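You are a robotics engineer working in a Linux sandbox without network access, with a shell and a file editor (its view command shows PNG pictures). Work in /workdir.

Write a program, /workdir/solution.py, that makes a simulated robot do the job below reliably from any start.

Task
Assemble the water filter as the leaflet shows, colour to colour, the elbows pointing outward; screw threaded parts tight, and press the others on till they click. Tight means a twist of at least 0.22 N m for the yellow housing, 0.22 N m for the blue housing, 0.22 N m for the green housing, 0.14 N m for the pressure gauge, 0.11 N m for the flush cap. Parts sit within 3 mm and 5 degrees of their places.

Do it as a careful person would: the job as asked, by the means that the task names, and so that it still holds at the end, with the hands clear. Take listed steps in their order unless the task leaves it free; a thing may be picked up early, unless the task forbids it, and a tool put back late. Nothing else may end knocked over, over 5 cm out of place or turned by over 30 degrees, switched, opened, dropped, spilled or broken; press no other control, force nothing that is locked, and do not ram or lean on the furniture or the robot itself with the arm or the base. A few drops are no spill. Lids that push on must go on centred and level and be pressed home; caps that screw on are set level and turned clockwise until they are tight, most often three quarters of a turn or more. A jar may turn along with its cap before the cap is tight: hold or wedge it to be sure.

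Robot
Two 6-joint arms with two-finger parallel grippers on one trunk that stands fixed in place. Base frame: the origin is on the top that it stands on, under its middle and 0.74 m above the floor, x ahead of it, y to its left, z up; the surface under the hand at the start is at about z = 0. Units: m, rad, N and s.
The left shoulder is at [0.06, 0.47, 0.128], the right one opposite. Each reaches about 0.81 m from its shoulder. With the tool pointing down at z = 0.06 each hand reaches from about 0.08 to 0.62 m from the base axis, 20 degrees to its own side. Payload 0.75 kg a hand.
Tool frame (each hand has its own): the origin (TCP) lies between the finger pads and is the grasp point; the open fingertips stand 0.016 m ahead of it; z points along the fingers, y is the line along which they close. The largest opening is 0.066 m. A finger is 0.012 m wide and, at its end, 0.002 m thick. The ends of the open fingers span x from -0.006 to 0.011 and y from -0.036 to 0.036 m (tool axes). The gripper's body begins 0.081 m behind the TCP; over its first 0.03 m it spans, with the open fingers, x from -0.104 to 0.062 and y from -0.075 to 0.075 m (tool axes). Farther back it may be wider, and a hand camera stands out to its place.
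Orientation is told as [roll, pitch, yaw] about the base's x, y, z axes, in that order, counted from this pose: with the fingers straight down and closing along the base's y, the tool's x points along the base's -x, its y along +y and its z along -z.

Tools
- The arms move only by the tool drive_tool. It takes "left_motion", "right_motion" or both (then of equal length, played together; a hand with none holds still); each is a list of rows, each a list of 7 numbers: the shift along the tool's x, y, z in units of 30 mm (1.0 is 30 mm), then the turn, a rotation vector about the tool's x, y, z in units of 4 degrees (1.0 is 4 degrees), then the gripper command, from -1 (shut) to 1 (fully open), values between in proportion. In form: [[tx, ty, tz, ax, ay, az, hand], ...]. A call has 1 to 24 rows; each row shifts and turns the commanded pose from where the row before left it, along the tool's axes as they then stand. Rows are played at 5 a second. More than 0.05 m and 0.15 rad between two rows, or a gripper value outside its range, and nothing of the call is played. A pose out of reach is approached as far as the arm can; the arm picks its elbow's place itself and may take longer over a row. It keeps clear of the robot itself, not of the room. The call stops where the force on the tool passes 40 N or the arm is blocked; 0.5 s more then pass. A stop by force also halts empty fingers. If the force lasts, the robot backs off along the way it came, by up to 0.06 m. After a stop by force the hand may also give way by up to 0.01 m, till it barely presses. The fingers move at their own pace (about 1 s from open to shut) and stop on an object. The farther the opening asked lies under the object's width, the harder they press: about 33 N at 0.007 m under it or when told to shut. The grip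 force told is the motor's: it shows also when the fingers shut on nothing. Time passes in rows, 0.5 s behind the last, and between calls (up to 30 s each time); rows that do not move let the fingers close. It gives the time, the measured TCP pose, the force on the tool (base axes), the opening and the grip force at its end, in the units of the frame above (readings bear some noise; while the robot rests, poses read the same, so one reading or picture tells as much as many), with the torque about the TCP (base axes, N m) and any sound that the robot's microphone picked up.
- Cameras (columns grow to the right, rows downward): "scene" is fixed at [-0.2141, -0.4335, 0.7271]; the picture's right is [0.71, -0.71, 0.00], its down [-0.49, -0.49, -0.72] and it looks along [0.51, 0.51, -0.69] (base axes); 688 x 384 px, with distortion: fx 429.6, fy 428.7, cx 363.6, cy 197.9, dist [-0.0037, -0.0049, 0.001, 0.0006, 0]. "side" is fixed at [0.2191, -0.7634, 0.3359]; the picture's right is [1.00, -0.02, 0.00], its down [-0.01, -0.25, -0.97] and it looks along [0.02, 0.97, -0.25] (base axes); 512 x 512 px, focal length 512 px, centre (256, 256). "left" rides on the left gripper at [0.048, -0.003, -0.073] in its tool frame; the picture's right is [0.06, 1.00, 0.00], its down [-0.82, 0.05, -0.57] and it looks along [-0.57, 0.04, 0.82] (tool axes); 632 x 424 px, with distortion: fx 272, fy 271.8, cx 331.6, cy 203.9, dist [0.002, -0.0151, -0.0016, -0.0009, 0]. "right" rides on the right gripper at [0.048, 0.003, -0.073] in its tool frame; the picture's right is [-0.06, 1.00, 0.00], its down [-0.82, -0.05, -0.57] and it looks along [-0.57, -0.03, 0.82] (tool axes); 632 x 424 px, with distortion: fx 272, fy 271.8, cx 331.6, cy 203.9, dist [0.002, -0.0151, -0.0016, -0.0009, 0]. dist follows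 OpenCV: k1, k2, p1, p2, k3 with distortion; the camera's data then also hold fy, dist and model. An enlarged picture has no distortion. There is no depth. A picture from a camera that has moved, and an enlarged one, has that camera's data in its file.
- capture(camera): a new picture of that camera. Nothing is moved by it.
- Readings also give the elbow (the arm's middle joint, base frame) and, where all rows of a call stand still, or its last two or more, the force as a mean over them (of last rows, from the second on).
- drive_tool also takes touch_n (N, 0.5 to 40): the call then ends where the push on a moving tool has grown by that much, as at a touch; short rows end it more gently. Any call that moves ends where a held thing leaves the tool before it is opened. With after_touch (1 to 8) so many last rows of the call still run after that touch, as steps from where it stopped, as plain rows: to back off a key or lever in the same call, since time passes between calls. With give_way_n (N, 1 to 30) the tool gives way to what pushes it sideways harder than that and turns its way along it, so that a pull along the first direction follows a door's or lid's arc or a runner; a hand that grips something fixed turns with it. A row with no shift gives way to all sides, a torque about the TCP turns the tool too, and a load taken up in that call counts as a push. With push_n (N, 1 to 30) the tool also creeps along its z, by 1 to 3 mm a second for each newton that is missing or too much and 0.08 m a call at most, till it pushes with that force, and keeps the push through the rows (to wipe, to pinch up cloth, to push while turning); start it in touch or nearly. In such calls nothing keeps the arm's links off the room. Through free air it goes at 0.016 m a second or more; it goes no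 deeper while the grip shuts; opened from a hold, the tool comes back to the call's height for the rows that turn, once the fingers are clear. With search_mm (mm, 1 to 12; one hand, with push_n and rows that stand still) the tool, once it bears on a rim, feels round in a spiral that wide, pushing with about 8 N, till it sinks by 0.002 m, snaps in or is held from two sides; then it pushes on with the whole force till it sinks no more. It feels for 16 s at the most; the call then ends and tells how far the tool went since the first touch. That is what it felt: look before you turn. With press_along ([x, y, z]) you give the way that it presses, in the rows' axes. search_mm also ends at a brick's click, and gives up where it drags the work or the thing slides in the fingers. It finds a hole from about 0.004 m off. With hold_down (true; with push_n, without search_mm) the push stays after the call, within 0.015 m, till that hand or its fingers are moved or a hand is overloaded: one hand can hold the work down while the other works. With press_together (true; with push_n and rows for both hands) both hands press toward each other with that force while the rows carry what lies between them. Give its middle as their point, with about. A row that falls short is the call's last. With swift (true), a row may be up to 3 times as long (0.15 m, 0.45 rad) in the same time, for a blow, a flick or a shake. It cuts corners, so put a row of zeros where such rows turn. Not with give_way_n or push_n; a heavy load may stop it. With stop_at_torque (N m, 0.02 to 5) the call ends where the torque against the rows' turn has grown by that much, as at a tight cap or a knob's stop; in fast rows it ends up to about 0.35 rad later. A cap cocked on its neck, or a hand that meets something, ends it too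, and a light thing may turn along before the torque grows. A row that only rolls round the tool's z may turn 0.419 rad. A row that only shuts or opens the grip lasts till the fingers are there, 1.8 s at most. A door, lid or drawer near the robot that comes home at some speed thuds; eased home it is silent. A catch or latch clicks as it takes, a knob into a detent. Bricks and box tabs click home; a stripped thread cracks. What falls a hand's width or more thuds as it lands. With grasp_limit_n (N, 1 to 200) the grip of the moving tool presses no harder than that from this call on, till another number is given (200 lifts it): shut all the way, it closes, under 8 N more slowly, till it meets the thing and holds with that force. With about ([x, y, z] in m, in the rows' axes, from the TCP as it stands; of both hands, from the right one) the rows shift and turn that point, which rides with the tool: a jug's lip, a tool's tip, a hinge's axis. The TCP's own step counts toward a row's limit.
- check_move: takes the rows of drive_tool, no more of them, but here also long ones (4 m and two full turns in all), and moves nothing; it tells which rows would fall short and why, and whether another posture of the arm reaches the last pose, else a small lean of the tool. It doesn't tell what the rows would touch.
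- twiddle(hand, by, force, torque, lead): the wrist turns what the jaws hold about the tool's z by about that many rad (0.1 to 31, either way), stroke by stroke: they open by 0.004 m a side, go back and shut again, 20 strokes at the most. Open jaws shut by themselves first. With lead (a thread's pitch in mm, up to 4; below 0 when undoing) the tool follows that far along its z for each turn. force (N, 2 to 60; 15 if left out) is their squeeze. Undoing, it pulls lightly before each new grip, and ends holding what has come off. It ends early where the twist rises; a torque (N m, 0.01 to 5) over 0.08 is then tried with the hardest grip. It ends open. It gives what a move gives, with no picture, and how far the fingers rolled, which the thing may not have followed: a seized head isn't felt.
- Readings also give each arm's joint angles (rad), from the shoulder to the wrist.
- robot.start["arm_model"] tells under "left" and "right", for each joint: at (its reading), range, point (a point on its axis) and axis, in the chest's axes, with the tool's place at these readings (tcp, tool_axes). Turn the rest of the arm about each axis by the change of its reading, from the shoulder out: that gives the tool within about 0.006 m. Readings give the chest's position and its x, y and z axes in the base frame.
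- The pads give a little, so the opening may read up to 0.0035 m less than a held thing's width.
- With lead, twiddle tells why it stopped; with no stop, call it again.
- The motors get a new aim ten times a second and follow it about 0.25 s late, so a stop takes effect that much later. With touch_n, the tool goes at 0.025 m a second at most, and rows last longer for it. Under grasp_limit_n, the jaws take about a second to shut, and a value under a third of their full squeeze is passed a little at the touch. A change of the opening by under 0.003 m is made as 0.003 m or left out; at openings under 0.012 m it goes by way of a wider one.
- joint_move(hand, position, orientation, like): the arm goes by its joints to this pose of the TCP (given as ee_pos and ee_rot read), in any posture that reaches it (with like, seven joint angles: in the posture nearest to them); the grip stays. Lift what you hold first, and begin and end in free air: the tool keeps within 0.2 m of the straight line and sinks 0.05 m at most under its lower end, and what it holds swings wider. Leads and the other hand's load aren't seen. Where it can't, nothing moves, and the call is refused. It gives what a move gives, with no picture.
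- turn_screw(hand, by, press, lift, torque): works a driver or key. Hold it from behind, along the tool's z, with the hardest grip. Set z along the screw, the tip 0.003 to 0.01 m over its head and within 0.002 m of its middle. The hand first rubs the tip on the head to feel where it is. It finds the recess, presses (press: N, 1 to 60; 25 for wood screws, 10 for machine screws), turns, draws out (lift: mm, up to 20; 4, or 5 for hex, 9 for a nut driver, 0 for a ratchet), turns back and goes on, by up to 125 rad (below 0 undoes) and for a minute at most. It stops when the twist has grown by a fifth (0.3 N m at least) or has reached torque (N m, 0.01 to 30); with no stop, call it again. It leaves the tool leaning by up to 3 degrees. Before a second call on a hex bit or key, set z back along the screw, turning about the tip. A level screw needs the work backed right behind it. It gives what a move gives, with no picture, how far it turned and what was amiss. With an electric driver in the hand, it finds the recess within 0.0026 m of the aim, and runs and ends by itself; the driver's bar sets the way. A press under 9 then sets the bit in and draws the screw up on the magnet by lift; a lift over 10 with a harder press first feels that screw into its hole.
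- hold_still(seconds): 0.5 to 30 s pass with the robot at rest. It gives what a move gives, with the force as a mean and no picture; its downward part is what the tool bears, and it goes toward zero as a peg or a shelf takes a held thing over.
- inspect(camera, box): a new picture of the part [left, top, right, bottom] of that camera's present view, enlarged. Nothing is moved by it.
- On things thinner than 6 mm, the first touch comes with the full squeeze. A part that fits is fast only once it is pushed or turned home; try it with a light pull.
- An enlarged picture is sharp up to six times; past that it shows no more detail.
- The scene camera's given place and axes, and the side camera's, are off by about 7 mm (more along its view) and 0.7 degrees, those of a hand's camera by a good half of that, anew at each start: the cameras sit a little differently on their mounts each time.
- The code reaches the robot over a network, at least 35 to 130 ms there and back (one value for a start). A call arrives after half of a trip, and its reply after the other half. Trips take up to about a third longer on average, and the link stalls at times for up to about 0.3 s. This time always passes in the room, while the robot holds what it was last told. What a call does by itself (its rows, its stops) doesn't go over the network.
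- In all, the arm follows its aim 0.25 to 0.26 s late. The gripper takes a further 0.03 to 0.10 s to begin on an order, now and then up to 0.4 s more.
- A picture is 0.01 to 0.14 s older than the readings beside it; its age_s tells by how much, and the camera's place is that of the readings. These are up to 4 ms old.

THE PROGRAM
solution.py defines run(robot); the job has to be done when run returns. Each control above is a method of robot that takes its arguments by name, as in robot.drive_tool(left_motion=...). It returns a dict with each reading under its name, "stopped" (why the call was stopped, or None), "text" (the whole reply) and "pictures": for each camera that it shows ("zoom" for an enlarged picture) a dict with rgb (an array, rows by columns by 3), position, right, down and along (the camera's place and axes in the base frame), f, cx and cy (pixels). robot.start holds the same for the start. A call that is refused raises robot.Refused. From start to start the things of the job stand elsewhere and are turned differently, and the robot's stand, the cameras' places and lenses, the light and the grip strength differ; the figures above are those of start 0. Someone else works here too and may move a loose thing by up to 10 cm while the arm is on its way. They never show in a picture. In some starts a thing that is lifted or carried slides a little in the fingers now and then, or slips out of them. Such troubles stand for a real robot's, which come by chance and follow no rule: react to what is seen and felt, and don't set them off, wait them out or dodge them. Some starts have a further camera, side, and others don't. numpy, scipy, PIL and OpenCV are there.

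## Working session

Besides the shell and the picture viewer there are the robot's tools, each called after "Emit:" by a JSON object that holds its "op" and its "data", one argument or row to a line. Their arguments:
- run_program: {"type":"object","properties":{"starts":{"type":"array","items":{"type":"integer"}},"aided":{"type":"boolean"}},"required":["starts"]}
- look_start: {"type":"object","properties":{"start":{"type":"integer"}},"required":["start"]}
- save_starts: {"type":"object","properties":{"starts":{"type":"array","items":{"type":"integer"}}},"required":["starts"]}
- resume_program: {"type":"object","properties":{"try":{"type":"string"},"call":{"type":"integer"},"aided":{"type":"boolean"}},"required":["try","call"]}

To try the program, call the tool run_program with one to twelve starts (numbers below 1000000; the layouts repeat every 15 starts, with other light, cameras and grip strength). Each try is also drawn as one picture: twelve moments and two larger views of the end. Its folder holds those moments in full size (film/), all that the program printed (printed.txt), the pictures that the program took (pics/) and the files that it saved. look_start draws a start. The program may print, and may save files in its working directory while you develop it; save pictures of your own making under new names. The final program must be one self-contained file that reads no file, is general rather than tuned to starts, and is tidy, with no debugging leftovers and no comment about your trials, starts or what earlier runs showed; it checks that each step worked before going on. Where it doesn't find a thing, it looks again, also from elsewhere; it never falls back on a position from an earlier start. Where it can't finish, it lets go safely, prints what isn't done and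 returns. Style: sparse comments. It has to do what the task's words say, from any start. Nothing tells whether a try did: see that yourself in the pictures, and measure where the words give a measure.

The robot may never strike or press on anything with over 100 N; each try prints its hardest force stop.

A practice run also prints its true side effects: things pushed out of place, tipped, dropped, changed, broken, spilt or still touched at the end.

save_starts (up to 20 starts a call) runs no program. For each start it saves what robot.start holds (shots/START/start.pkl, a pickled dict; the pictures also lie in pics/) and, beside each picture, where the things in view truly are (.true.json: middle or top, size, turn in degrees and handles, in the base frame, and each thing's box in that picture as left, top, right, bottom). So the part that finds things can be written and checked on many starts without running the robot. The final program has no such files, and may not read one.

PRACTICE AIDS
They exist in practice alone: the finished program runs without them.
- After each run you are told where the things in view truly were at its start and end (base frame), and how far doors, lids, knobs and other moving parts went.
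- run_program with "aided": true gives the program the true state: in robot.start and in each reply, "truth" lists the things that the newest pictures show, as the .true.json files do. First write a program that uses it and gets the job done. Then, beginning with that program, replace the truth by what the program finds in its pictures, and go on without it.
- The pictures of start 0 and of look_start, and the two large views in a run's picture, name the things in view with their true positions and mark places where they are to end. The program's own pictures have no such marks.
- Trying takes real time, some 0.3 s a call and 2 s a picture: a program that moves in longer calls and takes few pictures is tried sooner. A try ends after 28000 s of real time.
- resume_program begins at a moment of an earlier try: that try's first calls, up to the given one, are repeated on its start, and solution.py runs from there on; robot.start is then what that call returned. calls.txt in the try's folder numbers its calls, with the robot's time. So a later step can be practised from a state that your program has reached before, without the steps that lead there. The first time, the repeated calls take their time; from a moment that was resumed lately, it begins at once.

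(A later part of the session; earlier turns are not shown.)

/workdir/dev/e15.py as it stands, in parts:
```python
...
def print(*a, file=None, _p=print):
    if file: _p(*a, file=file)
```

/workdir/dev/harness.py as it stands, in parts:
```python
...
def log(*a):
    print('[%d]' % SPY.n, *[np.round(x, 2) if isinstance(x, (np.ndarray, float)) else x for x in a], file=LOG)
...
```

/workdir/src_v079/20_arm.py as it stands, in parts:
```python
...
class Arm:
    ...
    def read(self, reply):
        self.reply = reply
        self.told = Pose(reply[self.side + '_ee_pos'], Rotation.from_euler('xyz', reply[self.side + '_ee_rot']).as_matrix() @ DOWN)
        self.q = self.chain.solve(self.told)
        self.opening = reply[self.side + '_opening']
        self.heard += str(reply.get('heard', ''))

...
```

```bash
cd /workdir && cat src/30_vision.py src/70_plan.py
```

```text
# Colours relative to the manifold's white.
COLOURS = {'yellow': [(0.97, 0.80, 0.26), (0.80, 0.58, 0.15)], 'orange': [(0.92, 0.46, 0.19), (0.75, 0.31, 0.11)],
           'red': [(0.85, 0.17, 0.16), (0.55, 0.09, 0.07)], 'green': [(0.22, 0.60, 0.35), (0.18, 0.42, 0.19)],
           'teal': [(0.17, 0.62, 0.62), (0.18, 0.45, 0.40)], 'blue': [(0.20, 0.40, 0.73), (0.20, 0.30, 0.46)],
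           'wood': [(0.91, 0.72, 0.47), (0.62, 0.45, 0.28)], 'plain': [(1, 1, 1), (0.8, 0.74, 0.68)]}
# What gloss or shade may make of a colour.
AKIN = {'red': 'orange', 'orange': 'red', 'green': 'teal', 'teal': 'green', 'grey': 'black'}
HUES = unit(np.array([c for pair in COLOURS.values() for c in pair], np.float32))


def ramp(value, low, high):
    return np.clip((value - low) / (high - low), 0, 1)


def classify(rgb, shaded=()):
    """How much each colour of an array belongs to each named class. The shaded classes go by hue, however dark."""
    near = unit(rgb + np.float32(0.004)) @ HUES.T
    weight = np.exp((near - near.max(-1, keepdims=True)) * 260)
    share = (weight[..., ::2] + weight[..., 1::2]) / weight.sum(-1, keepdims=True)
    level = rgb.max(-1)
    vivid = ramp(level - rgb.min(-1), 0.07, 0.13)
    black = (1 - ramp(level, 0.24, 0.34)) * (1 - vivid)
    out = {name: share[..., i] * (1 if name in shaded else 1 - black) for i, name in enumerate(COLOURS)}
    out.update(black=black, white=out['plain'] * ramp(level, 0.56, 0.70), grey=out['plain'] * (1 - ramp(level, 0.60, 0.74)))
    return out


class View:
    """An undistorted, white-balanced picture and the pose of its camera."""

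    def __init__(self, picture, white=None):
        self.size = np.array(picture['rgb'].shape[1::-1])
        self.focal = np.array([picture['f'], picture.get('fy', picture['f'])])
        self.centre = np.array([picture['cx'], picture['cy']]) - 0.5
        image = picture['rgb'].astype(np.float32)
        if 'dist' in picture:
            K = np.array([[self.focal[0], 0, self.centre[0]], [0, self.focal[1], self.centre[1]], [0, 0, 1]])
            maps = cv2.initUndistortRectifyMap(K, np.array(picture['dist'], float), None, K, tuple(self.size), cv2.CV_32FC1)
            image = np.maximum(cv2.remap(image, *maps, cv2.INTER_CUBIC, borderMode=cv2.BORDER_REPLICATE), 0)
        self.raw = image
        self.balance(self.guess_white() if white is None else white)
        axes = np.array([picture[k] for k in ('right', 'down', 'along')]).T
        self.pose = Pose(picture['position'], Rotation.from_matrix(axes).as_matrix())
        self.hidden = np.zeros(image.shape[:2], np.float32)

    def guess_white(self):
        pixels = self.raw[::3, ::3].reshape(-1, 3)
        return np.median(pixels[pixels.min(1) >= np.percentile(pixels.min(1), 98)], 0)

    def balance(self, white):
        self.white = np.array(white, np.float32)
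        self.image = self.raw / self.white
        self._classes = None

    @property
    def classes(self):
        if self._classes is None:
            self._classes = {name: np.uint8(255 * layer) for name, layer in classify(cv2.GaussianBlur(self.image, (0, 0), 0.7)).items()}
        return self._classes

    def project(self, points):
        local = (points - self.pose.p) @ self.pose.R
        return self.centre + self.focal * local[..., :2] / np.maximum(local[..., 2:], 0.004)

    def on_level(self, pixels, height):
        flat = (np.asarray(pixels, float) - self.centre) / self.focal
        rays = np.concatenate([flat, np.ones(flat.shape[:-1] + (1,))], -1) @ self.pose.R.T
        return self.pose.p + rays * (height - self.pose.p[2]) / np.minimum(rays[..., 2:], -0.02)

    def sample(self, layer, pixels, outside=0.0):
        grid = pixels.reshape(len(pixels), -1, 2).astype(np.float32)
        found = cv2.remap(layer, grid[..., 0], grid[..., 1], cv2.INTER_LINEAR, borderValue=(outside,) * 3)
        return found.reshape(pixels.shape[:-1] + layer.shape[2:])

    def free(self, pixels):
        return self.sample(self.hidden, pixels, 1.0) < 0.5

    def hide(self, points, margin=2):
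        hull = cv2.convexHull(np.clip(self.project(points), -9000, 9000).astype(np.int32))
        cv2.fillConvexPoly(self.hidden, hull, 1.0)
        if margin:
            cv2.polylines(self.hidden, [hull], True, 1.0, 2 * margin)


class Outline:
    """Points on edges of a body, with each edge's direction, its outer side and the colours on both sides."""

    def __init__(self, rough=0.0):
        self.rough = rough
        self.points, self.along, self.outward, self.inner, self.outer = [], [], [], [], []

    def add(self, points, along, outward, inner, outer=None, keep=None):
        keep = np.ones(len(points), bool) if keep is None else keep
        for store, value in ((self.points, points), (self.along, along), (self.outward, outward)):
            store.extend(np.broadcast_to(value, points.shape)[keep])
        self.inner += [inner] * int(keep.sum())
        self.outer += [outer] * int(keep.sum())
        return self

    def circle(self, centre, radius, inner, outer=None, count=48):
        out = heading(np.arange(count) * 2 * np.pi / count)
        return self.add(np.asarray(centre) + radius * out, np.cross(Z, out), out, inner, outer)


def find_edges(view, outline, pose, reach):
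    """Searches across the predicted edges; gives body points, found pixels, normals and the number looked for."""
    if not outline.points:
        return np.zeros((0, 3)), np.zeros((0, 2)), np.zeros((0, 2)), 0
    points = np.array(outline.points)
    pixels = view.project(pose(points))
    along = unit(view.project(pose(points + 1e-4 * np.array(outline.along))) - pixels)
    normals = along[:, ::-1] * [1, -1]
    out = view.project(pose(points + 1e-4 * np.array(outline.outward))) - pixels
    normals *= np.where((out * normals).sum(1) < 0, -1, 1)[:, None]
    steps = np.arange(-reach - 3, reach + 3.1, 0.5)
    track = pixels[:, None] + steps[:, None] * normals[:, None]
    profile, free = view.sample(view.image, track), view.free(track)
    before, after = (profile[:, :-12] + profile[:, 2:-10]) / 2, (profile[:, 12:] + profile[:, 10:-2]) / 2
    inner, outer = (classify(side, ('green', 'teal', 'blue')) for side in (before, after))
    for side in (inner, outer):
        side.update({name: side[name] + side[other] for name, other in AKIN.items()})
    gain = after.sum(2) / (before.sum(2) + 0.01)
    inner['hole'], outer['hole'] = ramp(gain, 1.25, 1.7), 0 * gain
    inner['dial'], outer['dial'] = inner['plain'], ramp(gain, 0.85, 1)
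    match = np.zeros(before.shape[:2])
    for i, (a, b) in enumerate(zip(outline.inner, outline.outer)):
        match[i] = inner[a][i] * (outer[b][i] if b else 1 - outer[a][i] * (0.5 if a == 'grey' else 1))
    change = after - before
    contrast = np.linalg.norm(change, axis=2)
    slope = ((profile[:, 8:-4] - profile[:, 4:-8]) * unit(change)).sum(2)
    valid = free[:, :-12] & free[:, 12:] & (match > 0.35) & (contrast > 0.09) & (slope > 0.3 * contrast)
    score = valid * match * np.sqrt(np.maximum(slope, 0)) * (1 - 0.4 * np.abs(steps[6:-6]) / (reach + 1))
    best, rows = score.argmax(1), np.arange(len(points))
    window = best[:, None] + np.arange(1, 12)
    rise = np.maximum((np.diff(profile[rows[:, None], window], axis=1) * change[rows, best][:, None]).sum(2), 0) ** 2 + 1e-12
    offset = (rise * (steps[window[:, 1:]] - 0.25)).sum(1) / rise.sum(1)
    found = score[rows, best] > 0
    visible = free[:, len(steps) // 2 - 5] & free[:, len(steps) // 2 + 5]
    return points[found], (pixels + offset[:, None] * normals)[found], normals[found], int(visible.sum())


class Fit:
    """A body's pose found from its edges. Twists are about the pivot, spread is the guess's uncertainty."""

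    def __init__(self, view, shape, guess, spread, reaches=(8, 4, 2), pivot=None, axes=np.eye(3), start=None):
        pivot = guess.p if pivot is None else pivot
        to_body = guess.inv @ Pose(pivot)
        prior = np.kron(np.eye(2), axes.T) / np.array(spread)[:, None]
        frame, home = (start or guess) @ to_body, Pose(pivot)
        self.count, self.share, self.information = 0, 0.0, np.zeros((6, 6))
        for reach in reaches:
            pose = frame @ to_body.inv
            outline = shape(pose.inv(view.pose.p))
            points, pixels, normals, self.wanted = find_edges(view, outline, pose, reach)
            slack = outline.rough * view.focal[0] / norm(frame.p - view.pose.p) if outline.rough else 0
            if len(points) < 6:
                self.count, self.share = 0, 0.0
                break
            for scale in np.hypot(np.geomspace(reach / 2, max(0.35, reach / 8), 5), slack):
                world = (frame @ to_body.inv)(points)
                miss = ((pixels - view.project(world)) * normals).sum(1)
                local = (world - view.pose.p) @ view.pose.R
                gain = normals * view.focal / local[:, 2:]
                pull = np.c_[gain, -(gain * local[:, :2]).sum(1) / local[:, 2]] @ view.pose.R.T
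                J = np.c_[pull, np.cross(world - frame.p, pull)]
                weight = 1 / (1 + (miss / scale) ** 2) ** 1.5 / max(scale, 0.6) ** 2
                # Blur and glare shift all edges outward or inward alike, which says nothing of the distance.
                common = weight / (weight.sum() + 4)
                pulls = (J - common @ J) * weight[:, None]
                self.information = pulls.T @ J
                step = np.linalg.solve(self.information + prior.T @ prior, pulls.T @ miss - prior.T @ prior @ frame.minus(home))
                frame = frame.nudged(step)
            miss -= J @ step
            self.count = int((np.abs(miss - np.clip(common @ miss, -0.5, 0.5)) < 0.9 + slack).sum())
            self.share = self.count / max(self.wanted, len(points))
        self.pose = frame @ to_body.inv
        self.merit = self.count - 1.5 * norm(prior @ frame.minus(home)) ** 2


def best_fit(view, shape, guess, spread, twists, **options):
    """Fits from several first guesses and keeps the likeliest."""
    fits = [Fit(view, shape, guess, spread, (12, 6, 3, 2), start=guess.nudged(twist), **options) for twist in twists]
    return max(fits, key=lambda fit: fit.merit)


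DECK, RACK, NECK = 0.036, 0.027, 0.0135
NECKS = {'yellow': (0, 0.092), 'blue': (0, 0), 'green': (0, -0.092)}
PORTS = {'orange': (-0.072, 0.124), 'black': (-0.072, 0.062), 'white': (-0.072, 0), 'grey': (-0.072, -0.062), 'teal': (-0.072, -0.124)}
DISCS = Outline()
for _colour, _place in NECKS.items():
    DISCS.circle((*_place, DECK), 0.0339, _colour, 'white', 64)
for _colour, _place in PORTS.items():
    DISCS.circle((*_place, DECK), 0.0139, _colour, 'white', 32)


def blobs(layer, least):
    mask = cv2.morphologyEx((layer > 127).astype(np.uint8), cv2.MORPH_CLOSE, np.ones((5, 5), np.uint8))
    hulls = [cv2.convexHull(c) for c in cv2.findContours(mask, cv2.RETR_EXTERNAL, cv2.CHAIN_APPROX_SIMPLE)[0]]
    moments = [m for m in map(cv2.moments, hulls) if m['m00'] >= least]
    return [(m['m10'] / m['m00'], m['m01'] / m['m00']) for m in moments]


def balance_on_deck(view, manifold):
    spots = np.array([(x, y, DECK) for x in (-0.048, -0.040, 0.030) for y in np.linspace(-0.14, 0.14, 29)])
    pixels = view.project(manifold(spots))
    seen = view.sample(view.raw, pixels)[view.free(pixels)]
    seen = seen[np.abs(unit(seen / view.white) - 3 ** -0.5).max(1) < 0.08]
    if len(seen) >= 12:
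        view.balance(np.median(seen[seen.sum(1) >= 0.8 * np.percentile(seen.sum(1), 80)], 0))


def search_manifold(view):
    """Finds the manifold anywhere in a picture from its blue and green discs."""
    spots = {c: [view.on_level(p, DECK) for p in blobs(view.classes[c], 60)] for c in ('blue', 'green')}
    best = None
    for blue in spots['blue']:
        for green in spots['green']:
            if abs(norm(blue - green) - 0.092) < 0.025:
                guess = Pose(blue * [1, 1, 0], turn(Z * (bearing(blue - green) - np.pi / 2)))
                fit = Fit(view, lambda eye: DISCS, guess, [0.01] * 3 + [0.05] * 3, (14, 10, 7, 4, 2), guess((0, 0, DECK)))
                if fit.count > 70 and fit.share > 0.3 and (best is None or fit.count > best.count):
                    best = fit
    return best and best.pose


class Calibration:
    """Finds the manifold's place, the joints' offsets and the cameras' mounts from views of the manifold."""
    ARM_SPREAD = np.array([0.03, 0.015, 0.015, 0.05, 0.04, 0.05] + [0.0045] * 3 + [0.008] * 3)

    def __init__(self, arms):
        self.arms, self.manifold, self.views = list(arms), None, []
        self.mounts = [arm.mount for arm in self.arms]
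        self.values = np.zeros((len(self.arms), 12))

    def add(self, arm, camera, information):
        """camera: its pose in the manifold's frame."""
        noise = np.linalg.inv(information + np.eye(6)) + np.diag([0.0005] * 3 + [0.0015] * 3) ** 2
        self.views.append((self.arms.index(arm), arm.q.copy(), camera, np.linalg.cholesky(np.linalg.inv(noise)).T))
        for _ in range(3):
            self.improve()

    def improve(self):
        size = 4 + self.values.size
        weights = np.r_[1, 1, 1 / 0.003, 1, np.tile(1 / self.ARM_SPREAD, len(self.arms))]
        rows, misses = [np.diag(weights)], [-weights * np.r_[0, 0, self.manifold.p[2], 0, self.values.ravel()]]
        for index, q, seen, root in self.views:
            arm = self.arms[index]
            tool, seen = arm.chain.pose(q + arm.offsets), self.manifold @ seen
            camera = tool @ arm.mount
            J = np.zeros((6, size))
            J[:3, :3], J[:, 3] = -np.eye(3), -np.r_[np.cross(Z, seen.p - self.manifold.p), Z]
            J[:, 4 + 12 * index:16 + 12 * index] = np.c_[arm.chain.jacobian(q + arm.offsets, camera.p), np.kron(np.eye(2), tool.R)]
            miss = root @ seen.minus(camera)
            trust = 1 / np.sqrt(1 + miss @ miss / 100)
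            rows.append(trust * root @ J)
            misses.append(trust * miss)
        step = np.linalg.lstsq(np.concatenate(rows), np.concatenate(misses), rcond=None)[0]
        self.manifold = self.manifold.nudged(np.r_[step[:3], 0, 0, step[3]])
        self.values += step[4:].reshape(self.values.shape)
        for arm, mount, values in zip(self.arms, self.mounts, self.values):
            arm.offsets, arm.mount = values[:6].copy(), mount.nudged(values[6:])


class Seat:
    """Where a part ends. entry: how far above that its foot meets the pin; passing: what it has to get over first."""

    def __init__(self, label, name, place, entry, height=0.0, yaw=0.0, twist=0.0, passing=0.0, base=None):
        self.label, self.name, self.entry, self.twist, self.base = label, name, entry, twist, base
        self.local, self.passing = Pose((*place, DECK + height), turn(Z * yaw)), max(passing, entry)
        self.part = None


def leaflet_steps():
    housings = [Seat(c + ' housing', c + ' housing', p, 0.008, 0.004, twist=0.22, passing=0.096) for c, p in NECKS.items()]
    return [*(Seat(f'seal ring on the {c} neck', 'seal ring', p, 0.012) for c, p in NECKS.items()),
            *(Seat(c + ' cartridge', c + ' cartridge', p, 0.018) for c, p in NECKS.items()),
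            *housings,
            *(Seat('vent cap on the ' + h.name, 'vent cap', h.local.p[:2], 0.01, 0.12, base=h) for h in housings),
            Seat('flush cap', 'flush cap', PORTS['grey'], 0.012, twist=0.11),
            Seat('pressure gauge', 'pressure gauge', PORTS['white'], 0.012, twist=0.14),
            Seat('tap grip', 'tap grip', PORTS['black'], 0.013),
            Seat('orange elbow', 'orange elbow', PORTS['orange'], 0.013, yaw=np.pi / 2),
            Seat('teal elbow', 'teal elbow', PORTS['teal'], 0.013, yaw=-np.pi / 2)]


class Leg:
    """One carry: the arm, its pose in the part's frame, and the part's pose at the end. width: across it, if not the usual."""

    def __init__(self, arm, hand, target, lean=0.0, final=False, width=0.0):
        self.arm, self.hand, self.target, self.lean, self.final, self.width = arm, hand, target, lean, final, width


class Planner:
    """Chooses arm, grip and turn for a part, by way of a free spot on the table where one carry won't do."""
    LEANS = (0, 0.15, 0.3, 0.45, 0.6)
    YAWS = np.arange(24) * np.pi / 12

    def __init__(self, bench, part):
        self.bench, self.part, self.shape, self.space = bench, part, part.shape, bench.space([part])
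        self.points, self.body, self.allowed = hand_points(self.shape.opening), Space([], bench.body()), {}
        self.least_gap = 0.002

    def cost(self, arm, tool, rise=0.03, points=None):
        q, points = arm.joints_for(tool), self.points if points is None else points
        if min(arm.chain.slack(q), arm.chain.slack(arm.joints_for(tool.moved(Z * rise)))) < 0:
            return np.inf
        forearm = np.linspace(*arm.chain.links(q + arm.offsets)[2][2:4], 8)
        gap = min(self.space.gaps(forearm).min() - 0.035, *(self.space.clearance(tool.moved(Z * up), points) for up in (0, 0.025, 0.06)))
        if gap < self.least_gap:
            return np.inf
        margin = self.body.clearance(tool, points)
        if margin < 0.028:
            if q.tobytes() not in self.allowed:
                self.allowed[q.tobytes()] = arm.allows(tool)
            if not self.allowed[q.tobytes()]:
                return np.inf
        mishaps = sum(other is arm and norm(pose.p - tool.p) < 0.07 and norm(pose.R - tool.R) < 0.4 for other, pose in self.bench.mishaps)
        return 3 * mishaps + (max(0, 0.018 - gap) / 0.008) ** 2 + (max(0, 0.028 - margin) / 0.005) ** 2 + 0.1 * q[5] ** 2 + 0.6 * q[3] ** 2

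    def grips(self, final):
        """Each way to hold the part: its offset, and the turns about the part that come to the same grip."""
        if self.shape is RING:
            return [(aside, self.YAWS) for aside in (0.0255, -0.0255)]
        if self.shape.period > np.pi:
            return [(0, [middle + off]) for middle in (np.pi, 0)[:2 - final] for off in (0, 0.3, -0.3)]
        return [(0, [0, np.pi] if self.shape.period else self.YAWS)]

    def best_turn(self, arm, pose, yaws, lean, aside):
        if self.shape is RING and self.bench.on_rack(pose):
            yaws = bearing(self.bench.rack.R[:, 1]) - bearing(pose.R[:, 0]) + np.array([0, np.pi])
        return min((self.cost(arm, pose @ self.shape.hand(yaw, lean, aside)), yaw) for yaw in yaws)

    def stroke(self, arm, pose, lean):
        """The first yaw and the length of the longest clockwise turn that the hand can make on the part."""
        first = bearing(pose.p - arm.chain.shoulder) - bearing(pose.R[:, 0])
        best, run = (0, 0), 0
        for yaw in first + np.arange(-2.7, 2.71, 0.1):
            run = run + 1 if self.cost(arm, pose @ self.shape.hand(yaw, lean), 0.015) < 2.5 + 0.1 * (yaw - first) ** 2 else 0
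            best = max(best, ((run - 1) * 0.1, yaw))
        return best[1], best[0]

    def leg(self, arm, lean, pose, target, aside, yaws, end):
        cost, yaw = self.best_turn(arm, pose, yaws, lean, aside)
        return cost, Leg(arm, self.shape.hand(yaw, lean, aside), target @ Pose(R=turn(Z * (end - yaw))), lean, True)

    def endings(self, seat):
        """Each way to hold the part at its seat, with its cost."""
        target = self.bench.manifold @ seat.local
        for arm in self.bench.arms:
            for lean in self.LEANS:
                for aside, yaws in self.grips(True):
                    if seat.twist:
                        yaw, length = self.stroke(arm, target, lean)
                        cost = 3 / length ** 2 if length > 0.7 else np.inf
                    else:
                        cost, yaw = self.best_turn(arm, target.moved(Z * seat.entry * (self.shape is RING)), yaws, lean, aside)
                    if cost < np.inf:
                        yield cost + (lean / self.shape.ease) ** 2, arm, lean, target, aside, yaws, yaw

    def last_leg(self, endings, pose):
        best = (np.inf, None)
        for cost, arm, lean, *rest in endings:
            if cost < best[0]:
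                more, leg = self.leg(arm, lean, pose, *rest)
                best = min(best, (cost + more, leg), key=first_item)
        return best

    def spots(self, arms):
        """Free places on the table, those that the arms reach best first."""
        grid = lattice(np.arange(0.1, 0.53, 0.02), np.arange(-0.36, 0.37, 0.02), [0.01])
        room = self.space.gaps(grid)[:, 1:].min(1) - max(self.shape.span, self.shape.height / 2 * self.part.fallen)
        far = sum(np.maximum(np.linalg.norm((grid - arm.chain.shoulder)[:, :2], axis=1) - 0.47, 0) for arm in arms)
        cost = far / 0.05 + np.maximum(0.065 - room, 0) / 0.015 + 2 * np.linalg.norm(grid - self.part.pose.p, axis=1)
        found = []
        for spot in grid[room > 0.025][np.argsort(cost[room > 0.025])] * [1, 1, 0]:
            if len(found) < 5 and all(norm(spot - other) > 0.05 for other in found):
                found.append(spot)
        return found

    def level_grips(self, pose, leans, every=False):
        """Grips that close level across the part, as (cost, leg, the axis to tip it about); every: also those that can't tip it."""
        shape = self.shape
        holds, yaws = [shape.hold], self.YAWS[::2] if abs(pose.R[2, 2]) > 0.86 else [bearing(-pose.R[:, 2])]
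        if every and shape.height > 0.05:
            holds.extend(np.arange(0.02, shape.height - 0.01, 0.022))
        elif every and abs(pose.R[2, 2]) < 0.2:
            yaws.append(yaws[0] + np.pi / 2)
        for yaw in yaws:
            hinge = np.cross(Z, heading(yaw))
            for hold in holds:
                across = (pose(shape.hull) - pose(Z * hold)) @ hinge
                pad, width = pose(Z * hold) + hinge * (across.min() + across.max()) / 2, np.ptp(across) + 0.001
                points = hand_points(snug(width))
                for lean, R in [(lean, R) for lean in leans for R in (tool_axes(yaw, lean), tool_axes(yaw + np.pi, -lean))]:
                    tool = Pose(pad, R) @ Pose(-PAD)
                    tool = tool.moved(Z * max(0, self.part.floor + 0.0015 - tool(points[-8:])[:, 2].min()))
                    for arm in self.bench.arms:
                        cost = self.cost(arm, tool, points=points) + every * (4 * lean ** 2 + 30 * abs(hold - shape.height / 2))
                        yield cost, Leg(arm, pose.inv @ tool, None, width=width), hinge

    def resting_places(self, arm, hand, R):
        """Where the part can be put down with such axes, turned any way about the upright, with the costs."""
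        rest = Pose(R=R) if R[2, 2] > 0.999 else self.shape.resting(R)
        for spot in self.spots([arm]):
            for yaw in self.YAWS:
                target = Pose(spot, turn(Z * yaw)) @ rest
                yield self.cost(arm, target @ hand), target

    def righting(self):
        """Tips a fallen part toward upright in the fingers, or first lays it where that can be done."""
        pose, best = self.part.pose, (np.inf, None)
        angle = np.pi / 2 if pose.tilt > 2.6 else pose.tilt
        leans = angle / 2 + np.array([0, -0.13, 0.13])
        for cost, leg, hinge in sorted(self.level_grips(pose, leans), key=first_item)[:8]:
            if cost < best[0]:
                more, leg.target = min(self.resting_places(leg.arm, leg.hand, turn(hinge * angle) @ pose.R), key=first_item, default=(np.inf, None))
                best = min(best, (cost + more, leg), key=first_item)
        log('   tipping', best[0])
        if best[0] > 9:
            for cost, leg, _ in sorted(self.level_grips(pose, (0, 0.3, -0.3, 0.6, -0.6), True), key=first_item)[:3]:
                for more, target in sorted(self.resting_places(leg.arm, leg.hand, pose.R), key=first_item)[:50]:
                    if 4 + cost + more < best[0]:
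                        after = min(grip[0] for grip in self.level_grips(target, leans[:1]))
                        best = min(best, (4 + cost + more + after, Leg(leg.arm, leg.hand, target, width=leg.width)), key=first_item)
        return best

    def freeing(self):
        """Takes a standing part out of a tight place by any grip at all."""
        cost, leg, _ = min(self.level_grips(self.part.pose, (*self.LEANS, 0.8), True), key=first_item)
        more, leg.target = min(self.resting_places(leg.arm, leg.hand, self.part.pose.R), key=first_item, default=(np.inf, None))
        return cost + more, leg

    def toward(self, seat):
        endings = sorted(self.endings(seat), key=first_item)
        if not endings:
            return np.inf, None
        if self.part.threaded:
            cost, arm, lean, target, _, _, yaw = endings[0]
            self.part.pose = Pose(self.part.pose.p, target.R)
            return cost, Leg(arm, self.shape.hand(yaw, lean), target, lean, True)
        best = self.last_leg(endings, self.part.pose)
        log('   direct', best[0], [(round(e[0], 2), e[1].side, e[2]) for e in endings[:4]])
        if best[0] > endings[0][0] + 2:
            starts = [(self.best_turn(arm, self.part.pose, yaws, lean, aside), arm, lean, aside, yaws)
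                      for arm in self.bench.arms for lean in (*self.LEANS, -0.4) for aside, yaws in self.grips(False)]
            starts = sorted(((cost + 4 * lean ** 2, yaw, arm, lean, *rest) for (cost, yaw), arm, lean, *rest in starts), key=first_item)
            for spot in self.spots([starts[0][2], endings[0][1]]):
                for pose in (Pose(spot, turn(Z * yaw)) for yaw in (self.YAWS[::3] if self.shape.period else [0])):
                    after = 2 + self.last_leg(endings[:6], pose)[0]
                    for cost, yaw, arm, lean, aside, yaws in starts:
                        if after + cost < best[0]:
                            more, end = self.best_turn(arm, pose, yaws, lean, aside)
                            leg = Leg(arm, self.shape.hand(yaw, lean, aside), pose @ Pose(R=turn(Z * (end - yaw))))
                            best = min(best, (after + cost + more, leg), key=first_item)
        return best if best[0] < np.inf else self.freeing()

    def plan(self, seat):
        """The next carry. Where no grip is clear, the hand may brush the part's neighbours."""
        for self.least_gap in (0.002, -0.005):
            cost, leg = self.righting() if self.part.fallen else self.toward(seat)
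            if cost < np.inf:
                log('   plan', cost, self.least_gap * 1000, leg.arm.side, leg.lean, leg.width * 1000, leg.target.p * 1000, np.degrees(leg.target.tilt))
                return leg
        raise Trouble('no hand gets a grip on it')
```

```bash
cd /workdir && cp -r src src_v081 && cat dev/sub.py dev/mk.sh dev/rep.sh dev/seg.sh dev/e1.py dev/final.py && ls runs | tail -30
```

```text
def sub(f,a,b,n=1):
    f=f if '/' in f else __import__('glob').glob('/workdir/src/%s*.py'%f)[0]
    s=open(f).read(); assert s.count(a)>=1,(f,a); s=s.replace(a,b) if n==0 else s.replace(a,b,n); open(f,'w').write(s)
#!/bin/bash
# usage: mk.sh testfile  -> solution.py = src parts + testfile
cd /workdir; cat src/[1-8]*.py "$@" > solution.py; python3 -m py_compile solution.py && echo built $(wc -l < solution.py)
#!/bin/bash
# short report of the runs whose folders start with $1
cd /workdir; for d in runs/$1*; do echo "== $d $(tail -1 $d/calls.txt)"; grep -E "TROUBLE|MOVED [^s]|EXC|DONE|thud|left the tool|Error|out of reach|crack${2:+|$2}" $d/log.txt | sed -E 's/ +/ /g' | cut -c1-${3:-170} | head -${4:-14}; done
#!/bin/bash
# seg.sh run from to [width] [exclude]
cd /workdir; awk -F'[][]' -v a=$2 -v b=$3 '$2>=a && $2<=b' runs/$1/log.txt | grep -vE "${5:-NOTHING}" | sed -E 's/ +/ /g; s/np.float64//g' | cut -c1-${4:-150}
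def run(robot):
    global JOB
    JOB = Job(spy(robot)); full(JOB); JOB.finish()
import glob, re
text = ''.join(open(f).read() for f in sorted(glob.glob('/workdir/src/*.py')))
drop = re.compile(r'^\s*(if (fit|base): )?(log|dbg|dump|save)\(')
text = ''.join(l for l in text.splitlines(True) if not drop.match(l))
assert not re.search(r'\b(log|dbg|dump|save|tr)\(|SPY', text)
compile(text, 'solution.py', 'exec')
open('/workdir/solution.py', 'w').write(text); print('final', text.count('\n'), 'lines; longest', max(map(len, text.splitlines())))
079_start46
079_start47
079_start48
079_start49
079_start50
079_start51
080_start52
080_start53
080_start54
080_start55
080_start56
080_start57
080_start58
080_start59
080_start60
080_start61
080_start62
080_start63
081_start53
081_start60
081_start64
081_start65
081_start66
081_start67
081_start68
081_start69
081_start70
081_start71
081_start72
081_start73
```

```bash
cd /workdir && cat dev/harness.py dev/exp.py dev/e14.py dev/case.py dev/t7.py; ls dev
```

```text
import pickle, io, os, sys, time as _time
LOG = open('log.txt', 'w', buffering=1)
np.set_printoptions(suppress=True, linewidth=200, precision=4)
def log(*a):
    print('[%d]' % SPY.n, *[np.round(x, 2) if isinstance(x, (np.ndarray, float)) else x for x in a], file=LOG)
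class Spy:
    def __init__(s, r): s.r = r; s.n = 0; s.start = r.start; s.Refused = r.Refused; s.truth = r.start.get('truth'); s.last = r.start; s.all = []
    def watch(s, out):
        now = things(); old = s.__dict__.setdefault('old', {}); L = out if 't' in out else s.last
        for name in {t['name'] for t in now}:
            P = [t for t in now if t['name'] == name]
            for t in P:
                c = np.array(t['centre']); d = min([norm(c - o) for o in old.get(name, [])], default=0)
                far = min(norm(c - L[k + '_ee_pos']) for k in SIDES)
                if d > 0.004 and far > (0.075 if 'housing' in name else 0.035) and (name in old): log('MOVED', name, t['centre'], t['tilt'], 'by', d * 1000, 'hand', far * 1000)
            if len(P) >= len(old.get(name, [])): old[name] = [np.array(t['centre']) for t in P]
            else: old[name] = (old[name] + [np.array(t['centre']) for t in P])[-6:]
    def __getattr__(s, k):
        f = getattr(s.r, k)
        def g(**kw):
            out = f(**kw); s.n += 1
            if out.get('truth'): s.truth = out['truth']; s.watch(out)
            if 't' in out: s.last = out
            extra = [l for l in out['text'].split('\n') if l.strip() and 'joints allow' not in l and not l.startswith(('t:', 'left_', 'right_', 'chest', 'truth', 'stops so far'))] if k not in ('capture', 'inspect', 'check_move') else []
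            if extra or out.get('stopped'): log('   ', k, out.get('stopped') or '', ' | '.join(extra)[:400])
            return out
        return g
class _P(pickle.Pickler):
    def persistent_id(s, o):
        if isinstance(o, Spy): return ('spy', 0)
        if isinstance(o, type) and globals().get(o.__name__) is o and o.__module__ == __name__: return ('cls', o.__name__)
        if isinstance(o, Shape): return ('shape', [k for k, v in SHAPES.items() if v is o][0])
class _U(pickle.Unpickler):
    def persistent_load(s, p): return SPY if p[0] == 'spy' else globals()[p[1]] if p[0] == 'cls' else SHAPES[p[1]]
def save(obj, name=None):
    with open(name or 'state_%d.pkl' % SPY.n, 'wb') as f: _P(f).dump((SPY.n, obj))
    if not name: log('saved')
def load(path, n=None):
    SPY.n, obj = _U(open('/workdir/runs/' + path, 'rb')).load(); SPY.n = n or SPY.n; return obj
def spy(robot):
    global SPY; SPY = Spy(robot); return SPY
def things():
    t = SPY.truth; return t if isinstance(t, list) else t['things']
def tpose(t):
    y = np.radians(t['yaw']) + {'orange elbow': np.pi, 'tap grip': np.pi / 2}.get(t['name'], 0)
    return Pose([*t['centre'][:2], t['foot_top_z'][0]], turn(Z * y))
def zoom(cam, P, size):
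    c = SPY.cams[cam]; d = np.array(P) - c['position']; z = d @ c['along']
    u, v = c['cx'] + c['f'] * (d @ c['right']) / z, c['cy'] + c['f'] * (d @ c['down']) / z
    H, W = c['rgb'].shape[:2]; h = size * c['f'] / z / 2; w = h * W / H
    u = np.clip(u, w, W - w); v = np.clip(v, h, H - h)
    r = SPY.inspect(camera=cam, box=[int(max(0, u - w)), int(max(0, v - h)), int(min(W, u + w)), int(min(H, v + h))]); log('zoom', cam); return r
def show(view, items, name, **extra):
    im = np.clip(view.image * 215, 0, 255).astype(np.uint8)[..., ::-1].copy()
    im[view.hidden > .5] = im[view.hidden > .5] * .7 + np.array([40, 0, 40])
    for P, col in items:
        if len(P):
            for u in np.round(view.project(np.array(P))).astype(int):
                if 0 <= u[0] < im.shape[1] and 0 <= u[1] < im.shape[0]: im[u[1], u[0]] = col
    cv2.imwrite('v%04d_%s.png' % (SPY.n, name), im)
    with open('v%04d_%s.pkl' % (SPY.n, name), 'wb') as f: pickle.dump(dict(raw=np.clip(view.raw,0,255).astype(np.uint8), white=view.white, p=view.pose.p, R=view.pose.R, hidden=view.hidden.astype(np.uint8), focal=view.focal, centre=view.centre, **extra), f)


def tr(name):
    if not SPY.truth: return ''
    L = [t for t in things() if t['name'] == name]
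    if len(L) > 1 and JOB and JOB.arm: L = [min(L, key=lambda t: norm(np.array(t['centre']) - JOB.arm.tool.p))]
    return [(t['centre'], t['yaw'], t['tilt']) for t in L]
JOB = None
def dbg(view, part, pose, tag, extra=(), **kw):
    P = part.shape(pose.inv(view.pose.p)).points
    show(view, [(pose(np.array(P)) if len(P) else [], (255, 0, 255)), (extra, (0, 255, 0))], tag, part=part.name, pp=pose.p, pR=pose.R, **kw)
def resume(robot, path, n=None):
    global JOB
    spy(robot); JOB, SPY.cams = load(path, n)
    for a, o in zip(JOB.bench.arms, JOB.bench.arms[::-1]): a.read(robot.start); a.partner = o
    JOB.__dict__.setdefault('tried', None); JOB.seats = JOB.__dict__.get('all', JOB.seats); JOB.bench.__dict__.setdefault('mishaps', []); JOB.bench.rounds = max(JOB.bench.__dict__.get('rounds', 0), 0)
    for p in JOB.bench.parts: p.__dict__.setdefault('threaded', False); p.__dict__.setdefault('across', 0.)
    return JOB
def go(job, until=99):
    for seat in job.seats[:until]:
        if not seat.done:
            log('STEP', seat.label)
            job.fit(seat); save((job, SPY.cams))

def dump(name, views):
    out = [dict(raw=np.clip(v.raw, 0, 255).astype(np.uint8), white=v.white, p=v.pose.p, R=v.pose.R, hidden=v.hidden.astype(np.uint8), focal=v.focal, centre=v.centre) for v in views if v]
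    b = JOB.bench
    pickle.dump(dict(views=out, mp=b.manifold.p, mR=b.manifold.R, truth=SPY.truth), open(name + '.pkl', 'wb'))
def topple(job, part, spot, yaw, lean=1.2, rise=0.012):
    b = job.bench; job.part = part; pl = Planner(b, part)
    starts = [(pl.best_turn(a, part.pose, yaws, l, aside), l, a, aside) for a in b.arms for l in (-0.3, 0, 0.3) for aside, yaws in pl.grips(False)]
    (c, y), l, a, aside = min(starts, key=lambda s: s[0][0] + 2 * s[1])
    job.take(Leg(a, part.shape.hand(y, l, aside), None, l))
    best = (np.inf, None)
    for sp in [np.array([*spot, 0])] if spot else pl.spots([a]):
        for dy in np.arange(-1.5, 1.6, .3):
            for ln in (lean, lean - .15, lean - .3):
                tool = Pose(sp, tool_axes(bearing(sp - a.chain.shoulder) + dy, ln)); tool = tool.moved(-((tool @ job.grip)(Z * part.shape.height / 2) - sp) * [1, 1, 0])
                low = min((tool @ job.grip)(part.shape.skin)[:, 2].min() - rise, tool(hand_points(.066))[:, 2].min() - .012); tool = tool.moved(-Z * low)
                best = min(best, (pl.cost(a, tool) + (dy - yaw) ** 2 + 10 * (lean - ln), tool), key=first_item)
    log('topple', part.name, best[0], best[1].p)
    job.carry(best[1] @ job.grip, 0.0); a.jaws(.066); job.grip = None; part.pose = None
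    a.move(a.tool.moved(Z * .08)); log('TOPPLED', tr(part.name))

def full(job):
    import traceback
    try: job.work()
    except Exception: log('EXC', traceback.format_exc())
    log('DONE', sum(bool(s.part) for s in job.seats))
def run(robot):
    job = resume(robot, CASE); job.seats = job.seats[:UNTIL]; full(job); job.finish()
CASE='071_start33/state_94.pkl'; UNTIL=3
import sys,glob,pickle,re; sys.path.insert(0,'/workdir')
import solution as lib
from solution import *
class Rob:
    def check_move(s,**k): return {'text':''}
class U(pickle.Unpickler):
    def persistent_load(s,p): return Rob() if p[0]=='spy' else getattr(lib,p[1]) if p[0]=='cls' else SHAPES[p[1]]
def state(path): return U(open(path if path[0]=='/' else '/workdir/runs/'+path,'rb')).load()[1][0]
if __name__=='__main__':
  for run in sys.argv[1:]:
    fs=sorted(glob.glob('/workdir/runs/%s/state_*.pkl'%run),key=lambda f:int(re.findall(r'(\d+).pkl',f)[0]))
    print(run)
    for f in fs[::2][:7]:
        j=state(f); print('  ',f.split('_')[-1],*['mean %s half %s'%(np.round(a.leads.mean(0)*1000).astype(int),np.round(np.diff(a.leads,axis=0)[0]*500).astype(int)) for a in j.bench.arms])
base0.py
c1.py
c2.py
c3.py
c4.py
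c5.py
c6.py
cal1.py
cal2.py
cal3.py
cal4.py
case.py
col1.py
d1.py
d2.py
d3.py
d4.py
dims.py
dr.sh
drops.sh
dry.py
ds.py
e1.py
e10.py
e11.py
e12.py
e13.py
e14.py
e15.py
e2.py
e3.py
e4.py
e5.py
e6.py
e7.py
e8.py
e9.py
exp.py
f1.py
f2.py
f3.py
f4.py
f5.py
final.py
final_059.txt
fixstat.py
g1.py
g10.py
g11.py
g12.py
g13.py
g14.py
g15.py
g16.py
g17.py
g2.py
g3.py
g4.py
g5.py
g6.py
g7.py
g8.py
g9.py
harness.py
j1.py
j2.py
k1.py
k2.py
kin0.py
last.sh
lf1.py
lf2.py
lib.py
log.txt
mk.sh
mont.py
off.py
p1.py
p2.py
p3.py
p4.py
p5.py
p6.py
p7.py
prof.py
r1.py
rep.sh
s1.py
s2.py
s3.py
sc1.py
sc2.py
sc3.py
seg.sh
src_old1
st.py
st1.py
st2.py
st3.py
sub.py
sv.py
t1.py
t2.py
t3.py
t4.py
t5.py
t6.py
t7.py
t_elbow.py
trk.pkl
trk0.py
tv1.py
tv2.py
util.py
vv.py
```

```bash
cd /workdir && grep -n "pop" runs/08*/log.txt runs/07*/log.txt | cut -c1-220 | head -20; echo; n=$(grep "pop" runs/081_start64/log.txt | head -1 | sed -E 's/\[([0-9]+)\].*/\1/'); dev/seg.sh 081_start64 $((n-22)) $((n+6)) 230
```

```text
runs/081_start64/log.txt:333:[493]     drive_tool  heard: pop
runs/081_start66/log.txt:517:[850]     drive_tool  heard: pop

[471] lower [-0.47 0.86 -3.99] [ 0.15 8.69 -5.41 1.55 5.94 2.27]
[472] lower [-0.8 0.84 -3.57] [-1.94 4.58 1.09 9.93 0.49 -2.35]
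[473] lower [ 0.84 0.18 -1.57] [-0.89 0.58 4.34 -1.77 -5.27 1.85]
[474] see [-0.05 -0.73 0.02 0. -0. 0. ] 68 0.99
[475] lower [ 0.6 0.27 -1.21] [-1.2 5.11 -6.72 0.96 5.64 -2.14]
[475] at grip [ 0.6 0.27 -1.21]
[476] shut 16.6 [-1.83 0. -1.77 0. -5.85 0. ]
[478] in hand [ 0.12 0. 0.29 -2.56 -0.11 0. ] 52 0.74 52 51
[480] in hand [-0.07 0.03 0.16 -1.19 -0.08 0. ] 49 0.7 49 50
[480] fix [-0.13 -0.51 -0.02 0.12 -0.23 -0. ] 96 0.88
[482] in hand [-0.04 0.03 0.1 -0.45 -0.04 0. ] 53 0.76 53 53
[482] fix [ 0.19 -0.47 -0.02 -0.13 -0.18 -0. ] 80 0.84
[483] lower [ 0.23 -0.53 3.21] [-2.33 -5.82 -1.91 5.56 -1.49 1.16]
[484] lower [0.34 0.16 0.61] [ 1.72 -0.76 -0.77 -5.52 0.54 1.74]
[485] touch [ 0.46 -0.56 6.22] [ 0.5 -0.8 2.8] [([0.312, 0.133, 0.172], -73.0, 1)]
[486] probe [ 0.21 -0.42 0.7 ] [ 3.09 -3.89 4.87] [([0.312, 0.133, 0.166], -73.0, 1)]
[487] push 4 0.0 0 [ 0.34 -0.84 -1.49] [-2.92 4.35 8.1 ] [([0.312, 0.132, 0.166], -73.0, 1)]
[488] push 9 0.0 0 [ 0.29 -0.72 -1.53] [-0.97 2.4 12.59] [([0.312, 0.132, 0.166], -73.0, 1)]
[489] push 14 0.0 0 [ 0.29 -0.4 -1.64] [-0.01 1.01 16.96] [([0.312, 0.133, 0.166], -73.0, 1)]
[490] push 19 0.0 0 [ 0.15 -0.09 -1.76] [ 1.88 -0.53 20.43] [([0.312, 0.133, 0.166], -73.0, 1)]
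[491] drive_tool heard: snap
[491] push 24 0.0 0 [ 0.1 0.29 -4.03] [ 4.16 -3.39 22.6 ] snap [([0.312, 0.133, 0.165], -72.0, 1)]
[493] drive_tool heard: pop
[495] seated [-0.93 -1.27 7.45 -0. 0. -0. ] 21 0.29 [([0.31, 0.128, 0.17], -40.0, 31)]
[497] seated [-1.1 -1.13 8.23 -0. 0. -0. ] 20 0.28 [([0.31, 0.128, 0.17], -40.0, 31)]
[499] seated [ 0.44 -0.57 3.72 -0. -0. 0. ] 23 0.32 [([0.31, 0.128, 0.17], -40.0, 31)]
```

```bash
cd /workdir && grep -h "seated" runs/08[01]*/log.txt | sed -E 's/ +/ /g' | awk '{print}' | head -5; python3 - <<'E'
import glob,re,collections,numpy as np
D=collections.defaultdict(list)
for f in sorted(glob.glob('/workdir/runs/0[78][019]_*/log.txt')):
    L=open(f).read().split('\n'); last=None
    for l in L:
        if ' seated ' in l: last=l
        if ' END ' in l and last:
            name=re.search(r'END (.*?) \[',l); name=name.group(1) if name else l
            v=np.array(re.search(r'seated \[(.*?)\]',last).group(1).split(),float)
            k=' '.join(name.split()[:2]) if name.startswith(('seal','vent')) else name.split()[-1]
            D[k].append((v[2],f.split('/')[-2]))
for k,v in D.items():
    z=np.array([a for a,_ in v]); print(k,len(z),np.round(np.percentile(z,[0,5,50,95,100]),1),sorted(v)[-3:])
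E
```

```text
[96] seated [ 0.9 -0.49 -1.75 12.59 18.45 0. ] 77 0.81 [([0.313, 0.132, 0.038], -146.0, 0)]
[115] seated [ 0.36 0.2 -0.58 58.98 0.88 0. ] 53 0.54 [([0.312, 0.041, 0.038], -155.0, 0)]
[136] seated [ 0.03 0.89 -0.79 18.22 15.16 -0.05] 58 0.59 [([0.312, -0.051, 0.038], -141.0, 0)]
[159] seated [-0.51 1.88 -1.82 -0. -0. 0. ] 98 0.32 [([0.312, 0.133, 0.086], -142.0, 2)]
[185] seated [ 0.43 1.2 -0.52 -0. -0. 0. ] 117 0.38 [([0.312, 0.041, 0.086], -160.0, 1)]
seal ring 118 [-2.2 -1.7 -0.9 -0.1  0.5] [(np.float64(0.28), '071_start32'), (np.float64(0.29), '080_start55'), (np.float64(0.54), '081_start60')]
cartridge 120 [-3.8 -2.6 -0.1  2.1  2.7] [(np.float64(2.24), '080_start53'), (np.float64(2.37), '080_start60'), (np.float64(2.68), '080_start55')]
housing 116 [-2.6 -1.1  0.6  2.4  2.8] [(np.float64(2.72), '071_start38'), (np.float64(2.78), '081_start60'), (np.float64(2.82), '079_start41')]
vent cap 116 [-1.1 -0.8  0.1  1.  10. ] [(np.float64(1.25), '080_start55'), (np.float64(1.29), '071_start38'), (np.float64(10.01), '081_start64')]
cap 38 [-4.2 -2.3 -0.1  0.3  0.7] [(np.float64(0.31), '079_start47'), (np.float64(0.56), '081_start60'), (np.float64(0.72), '080_start60')]
grip 38 [-4.2 -3.9 -0.3  0.3  0.7] [(np.float64(0.29), '079_start49'), (np.float64(0.61), '071_start33'), (np.float64(0.69), '080_start55')]
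elbow 74 [-2.8 -1.8 -1.2 -0.7 -0.5] [(np.float64(-0.61), '081_start69'), (np.float64(-0.57), '079_start46'), (np.float64(-0.48), '080_start56')]
gauge 35 [-0.8 -0.5  0.   0.7  1.2] [(np.float64(0.64), '080_start61'), (np.float64(0.88), '081_start68'), (np.float64(1.15), '071_start32')]
```

```bash
cd /workdir && sed -n '489,496p' runs/081_start64/calls.txt | cut -c1-400; dev/seg.sh 081_start66 835 856 200
```

```text
489 831.3 s drive_tool
490 832.5 s drive_tool
491 833.8 s drive_tool
492 834.6 s drive_tool
493 835.9 s drive_tool
494 837.1 s drive_tool
495 837.2 s capture
496 838.3 s drive_tool
[844] study [(71, 1.0), (70, 1.0), (69, 1.0), (70, 0.97), (68, 0.94)] [311.45 42.31 164.05] 0.0 [([0.312, 0.132, 0.165], -49.0, 0), ([0.319, -0.2, 0.009], -70.0, 0), ([0.312, 0.04, 0.165], -47.0, 0)]
[844] saved
[844] STEP vent cap on the blue housing
[844] direct 0.0 [((0.0), 'left', 0), ((0.2), 'left', 0.15), ((0.78), 'left', 0.3), ((0.84), 'right', 0.3)]
[844] plan 0.0 2.0 left 0 0.0 [312.08 42.9 155.89] 0.0
[846] see [ 0.45 0.65 0.26 0. -0. -0. ] 62 0.86
[847] lower [ 0.09 -0.72 1.16] [ 1.5 0.06 -3.99 -2.18 0.53 1.61]
[848] see [-0.2 0.12 0.14 0. -0. -0. ] 63 0.88
[848] at grip [-0.11 -0.6 1.31]
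[849] shut 16.8 [-0.67 0. -1.29 0. -3.69 0. ]
[850] drive_tool heard: pop
[851] in hand [-0.02 -0.23 0.16 -0.67 -0.62 0. ] 48 0.67 48 46
[854] in hand [-0.18 -0.04 0.08 1.63 -1.22 -0. ] 49 0.68 49 49
[854] fix [-0.17 0.45 -0.01 0.1 -0.3 -0. ] 80 0.94
[856] in hand [-0.04 0.02 0.1 0.99 -0.87 -0. ] 49 0.68 49 51
[856] fix [ 0.34 -0.27 0.01 -0.03 -0.16 0. ] 67 0.87
```

```bash
cd /workdir && python3 - <<'E'
import glob,re,collections,numpy as np
D=collections.defaultdict(list); F=collections.defaultdict(list)
for f in sorted(glob.glob('/workdir/runs/0[78][019]_*/log.txt')):
    name=None; first=True
    for l in open(f):
        if ' STEP ' in l: name=l.split('STEP ')[1].strip(); first=False
        if ' touch [' in l:
            v=np.array(re.search(r'touch \[(.*?)\]',l).group(1).split(),float)
            k=' '.join(name.split()[:2]) if name.startswith(('seal','vent')) else name.split()[-1]
            D[k].append((float(v[2]),f.split('/')[-2][4:]))
        if ' found ' in l and first:
            m=re.search(r'found (.*?) (-?[0-9.]+) \[',l); F[m.group(1)].append((float(m.group(2)),f.split('/')[-2][4:]))
for k,v in D.items():
    z=np.array([a for a,_ in v]); print(k,len(z),np.round(np.percentile(z,[0,5,50,95,100]),1),sorted(v)[-3:])
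for k,v in F.items():
    z=np.array([a for a,_ in v]); print(k,len(z),np.round(np.percentile(z,[0,5,50,95,100]),2),sorted(v)[:4])
E
```

```text
cartridge 122 [12.6 13.6 15.  16.5 18.1] [(17.03, 'start61'), (17.24, 'start67'), (18.09, 'start46')]
housing 116 [ 5.4  6.   7.4  9.8 17.6] [(16.35, 'start60'), (16.91, 'start45'), (17.55, 'start60')]
vent cap 132 [ 2.7  5.6  7.8 10.4 17.6] [(16.22, 'start66'), (16.39, 'start66'), (17.55, 'start66')]
cap 47 [ 6.7  8.   9.8 12.3 12.4] [(12.37, 'start38'), (12.41, 'start62'), (12.44, 'start47')]
grip 38 [ 8.4  8.7  9.7 10.5 11.8] [(10.44, 'start73'), (10.8, 'start64'), (11.81, 'start57')]
elbow 84 [ 8.7  9.3 10.4 12.  12.6] [(12.11, 'start32'), (12.15, 'start67'), (12.59, 'start58')]
gauge 57 [ 6.8  7.8  9.7 11.9 12.9] [(11.98, 'start64'), (12.31, 'start72'), (12.94, 'start72')]
seal ring 147 [0.43 0.46 0.62 0.73 0.8 ] [(0.43, 'start73'), (0.44, 'start38'), (0.44, 'start41'), (0.44, 'start55')]
yellow cartridge 49 [0.71 0.8  0.86 0.9  0.9 ] [(0.71, 'start64'), (0.79, 'start50'), (0.79, 'start59'), (0.81, 'start32')]
blue cartridge 49 [0.8  0.81 0.85 0.89 0.91] [(0.8, 'start54'), (0.8, 'start63'), (0.81, 'start33'), (0.81, 'start48')]
green cartridge 49 [0.78 0.85 0.9  0.93 0.94] [(0.78, 'start64'), (0.84, 'start59'), (0.85, 'start32'), (0.86, 'start47')]
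yellow housing 49 [0.61 0.63 0.72 0.79 0.8 ] [(0.61, 'start73'), (0.63, 'start35'), (0.63, 'start58'), (0.64, 'start35')]
blue housing 49 [0.71 0.75 0.8  0.83 0.86] [(0.71, 'start52'), (0.71, 'start67'), (0.75, 'start64'), (0.76, 'start46')]
green housing 49 [0.69 0.77 0.84 0.89 0.89] [(0.69, 'start35'), (0.7, 'start35'), (0.77, 'start65'), (0.77, 'start70')]
vent cap 144 [0.47 0.55 0.69 0.75 0.78] [(0.47, 'start73'), (0.48, 'start64'), (0.52, 'start50'), (0.53, 'start32')]
flush cap 46 [0.71 0.81 0.9  0.93 0.94] [(0.71, 'start64'), (0.75, 'start50'), (0.81, 'start72'), (0.82, 'start73')]
pressure gauge 47 [0.8  0.86 0.91 0.94 0.94] [(0.8, 'start50'), (0.83, 'start64'), (0.85, 'start65'), (0.87, 'start43')]
tap grip 49 [0.68 0.72 0.8  0.83 0.85] [(0.68, 'start73'), (0.71, 'start44'), (0.71, 'start59'), (0.73, 'start38')]
orange elbow 49 [0.52 0.6  0.78 0.83 0.84] [(0.52, 'start68'), (0.59, 'start38'), (0.59, 'start73'), (0.62, 'start58')]
teal elbow 49 [0.71 0.73 0.81 0.86 0.86] [(0.71, 'start38'), (0.73, 'start53'), (0.73, 'start68'), (0.74, 'start53')]
```

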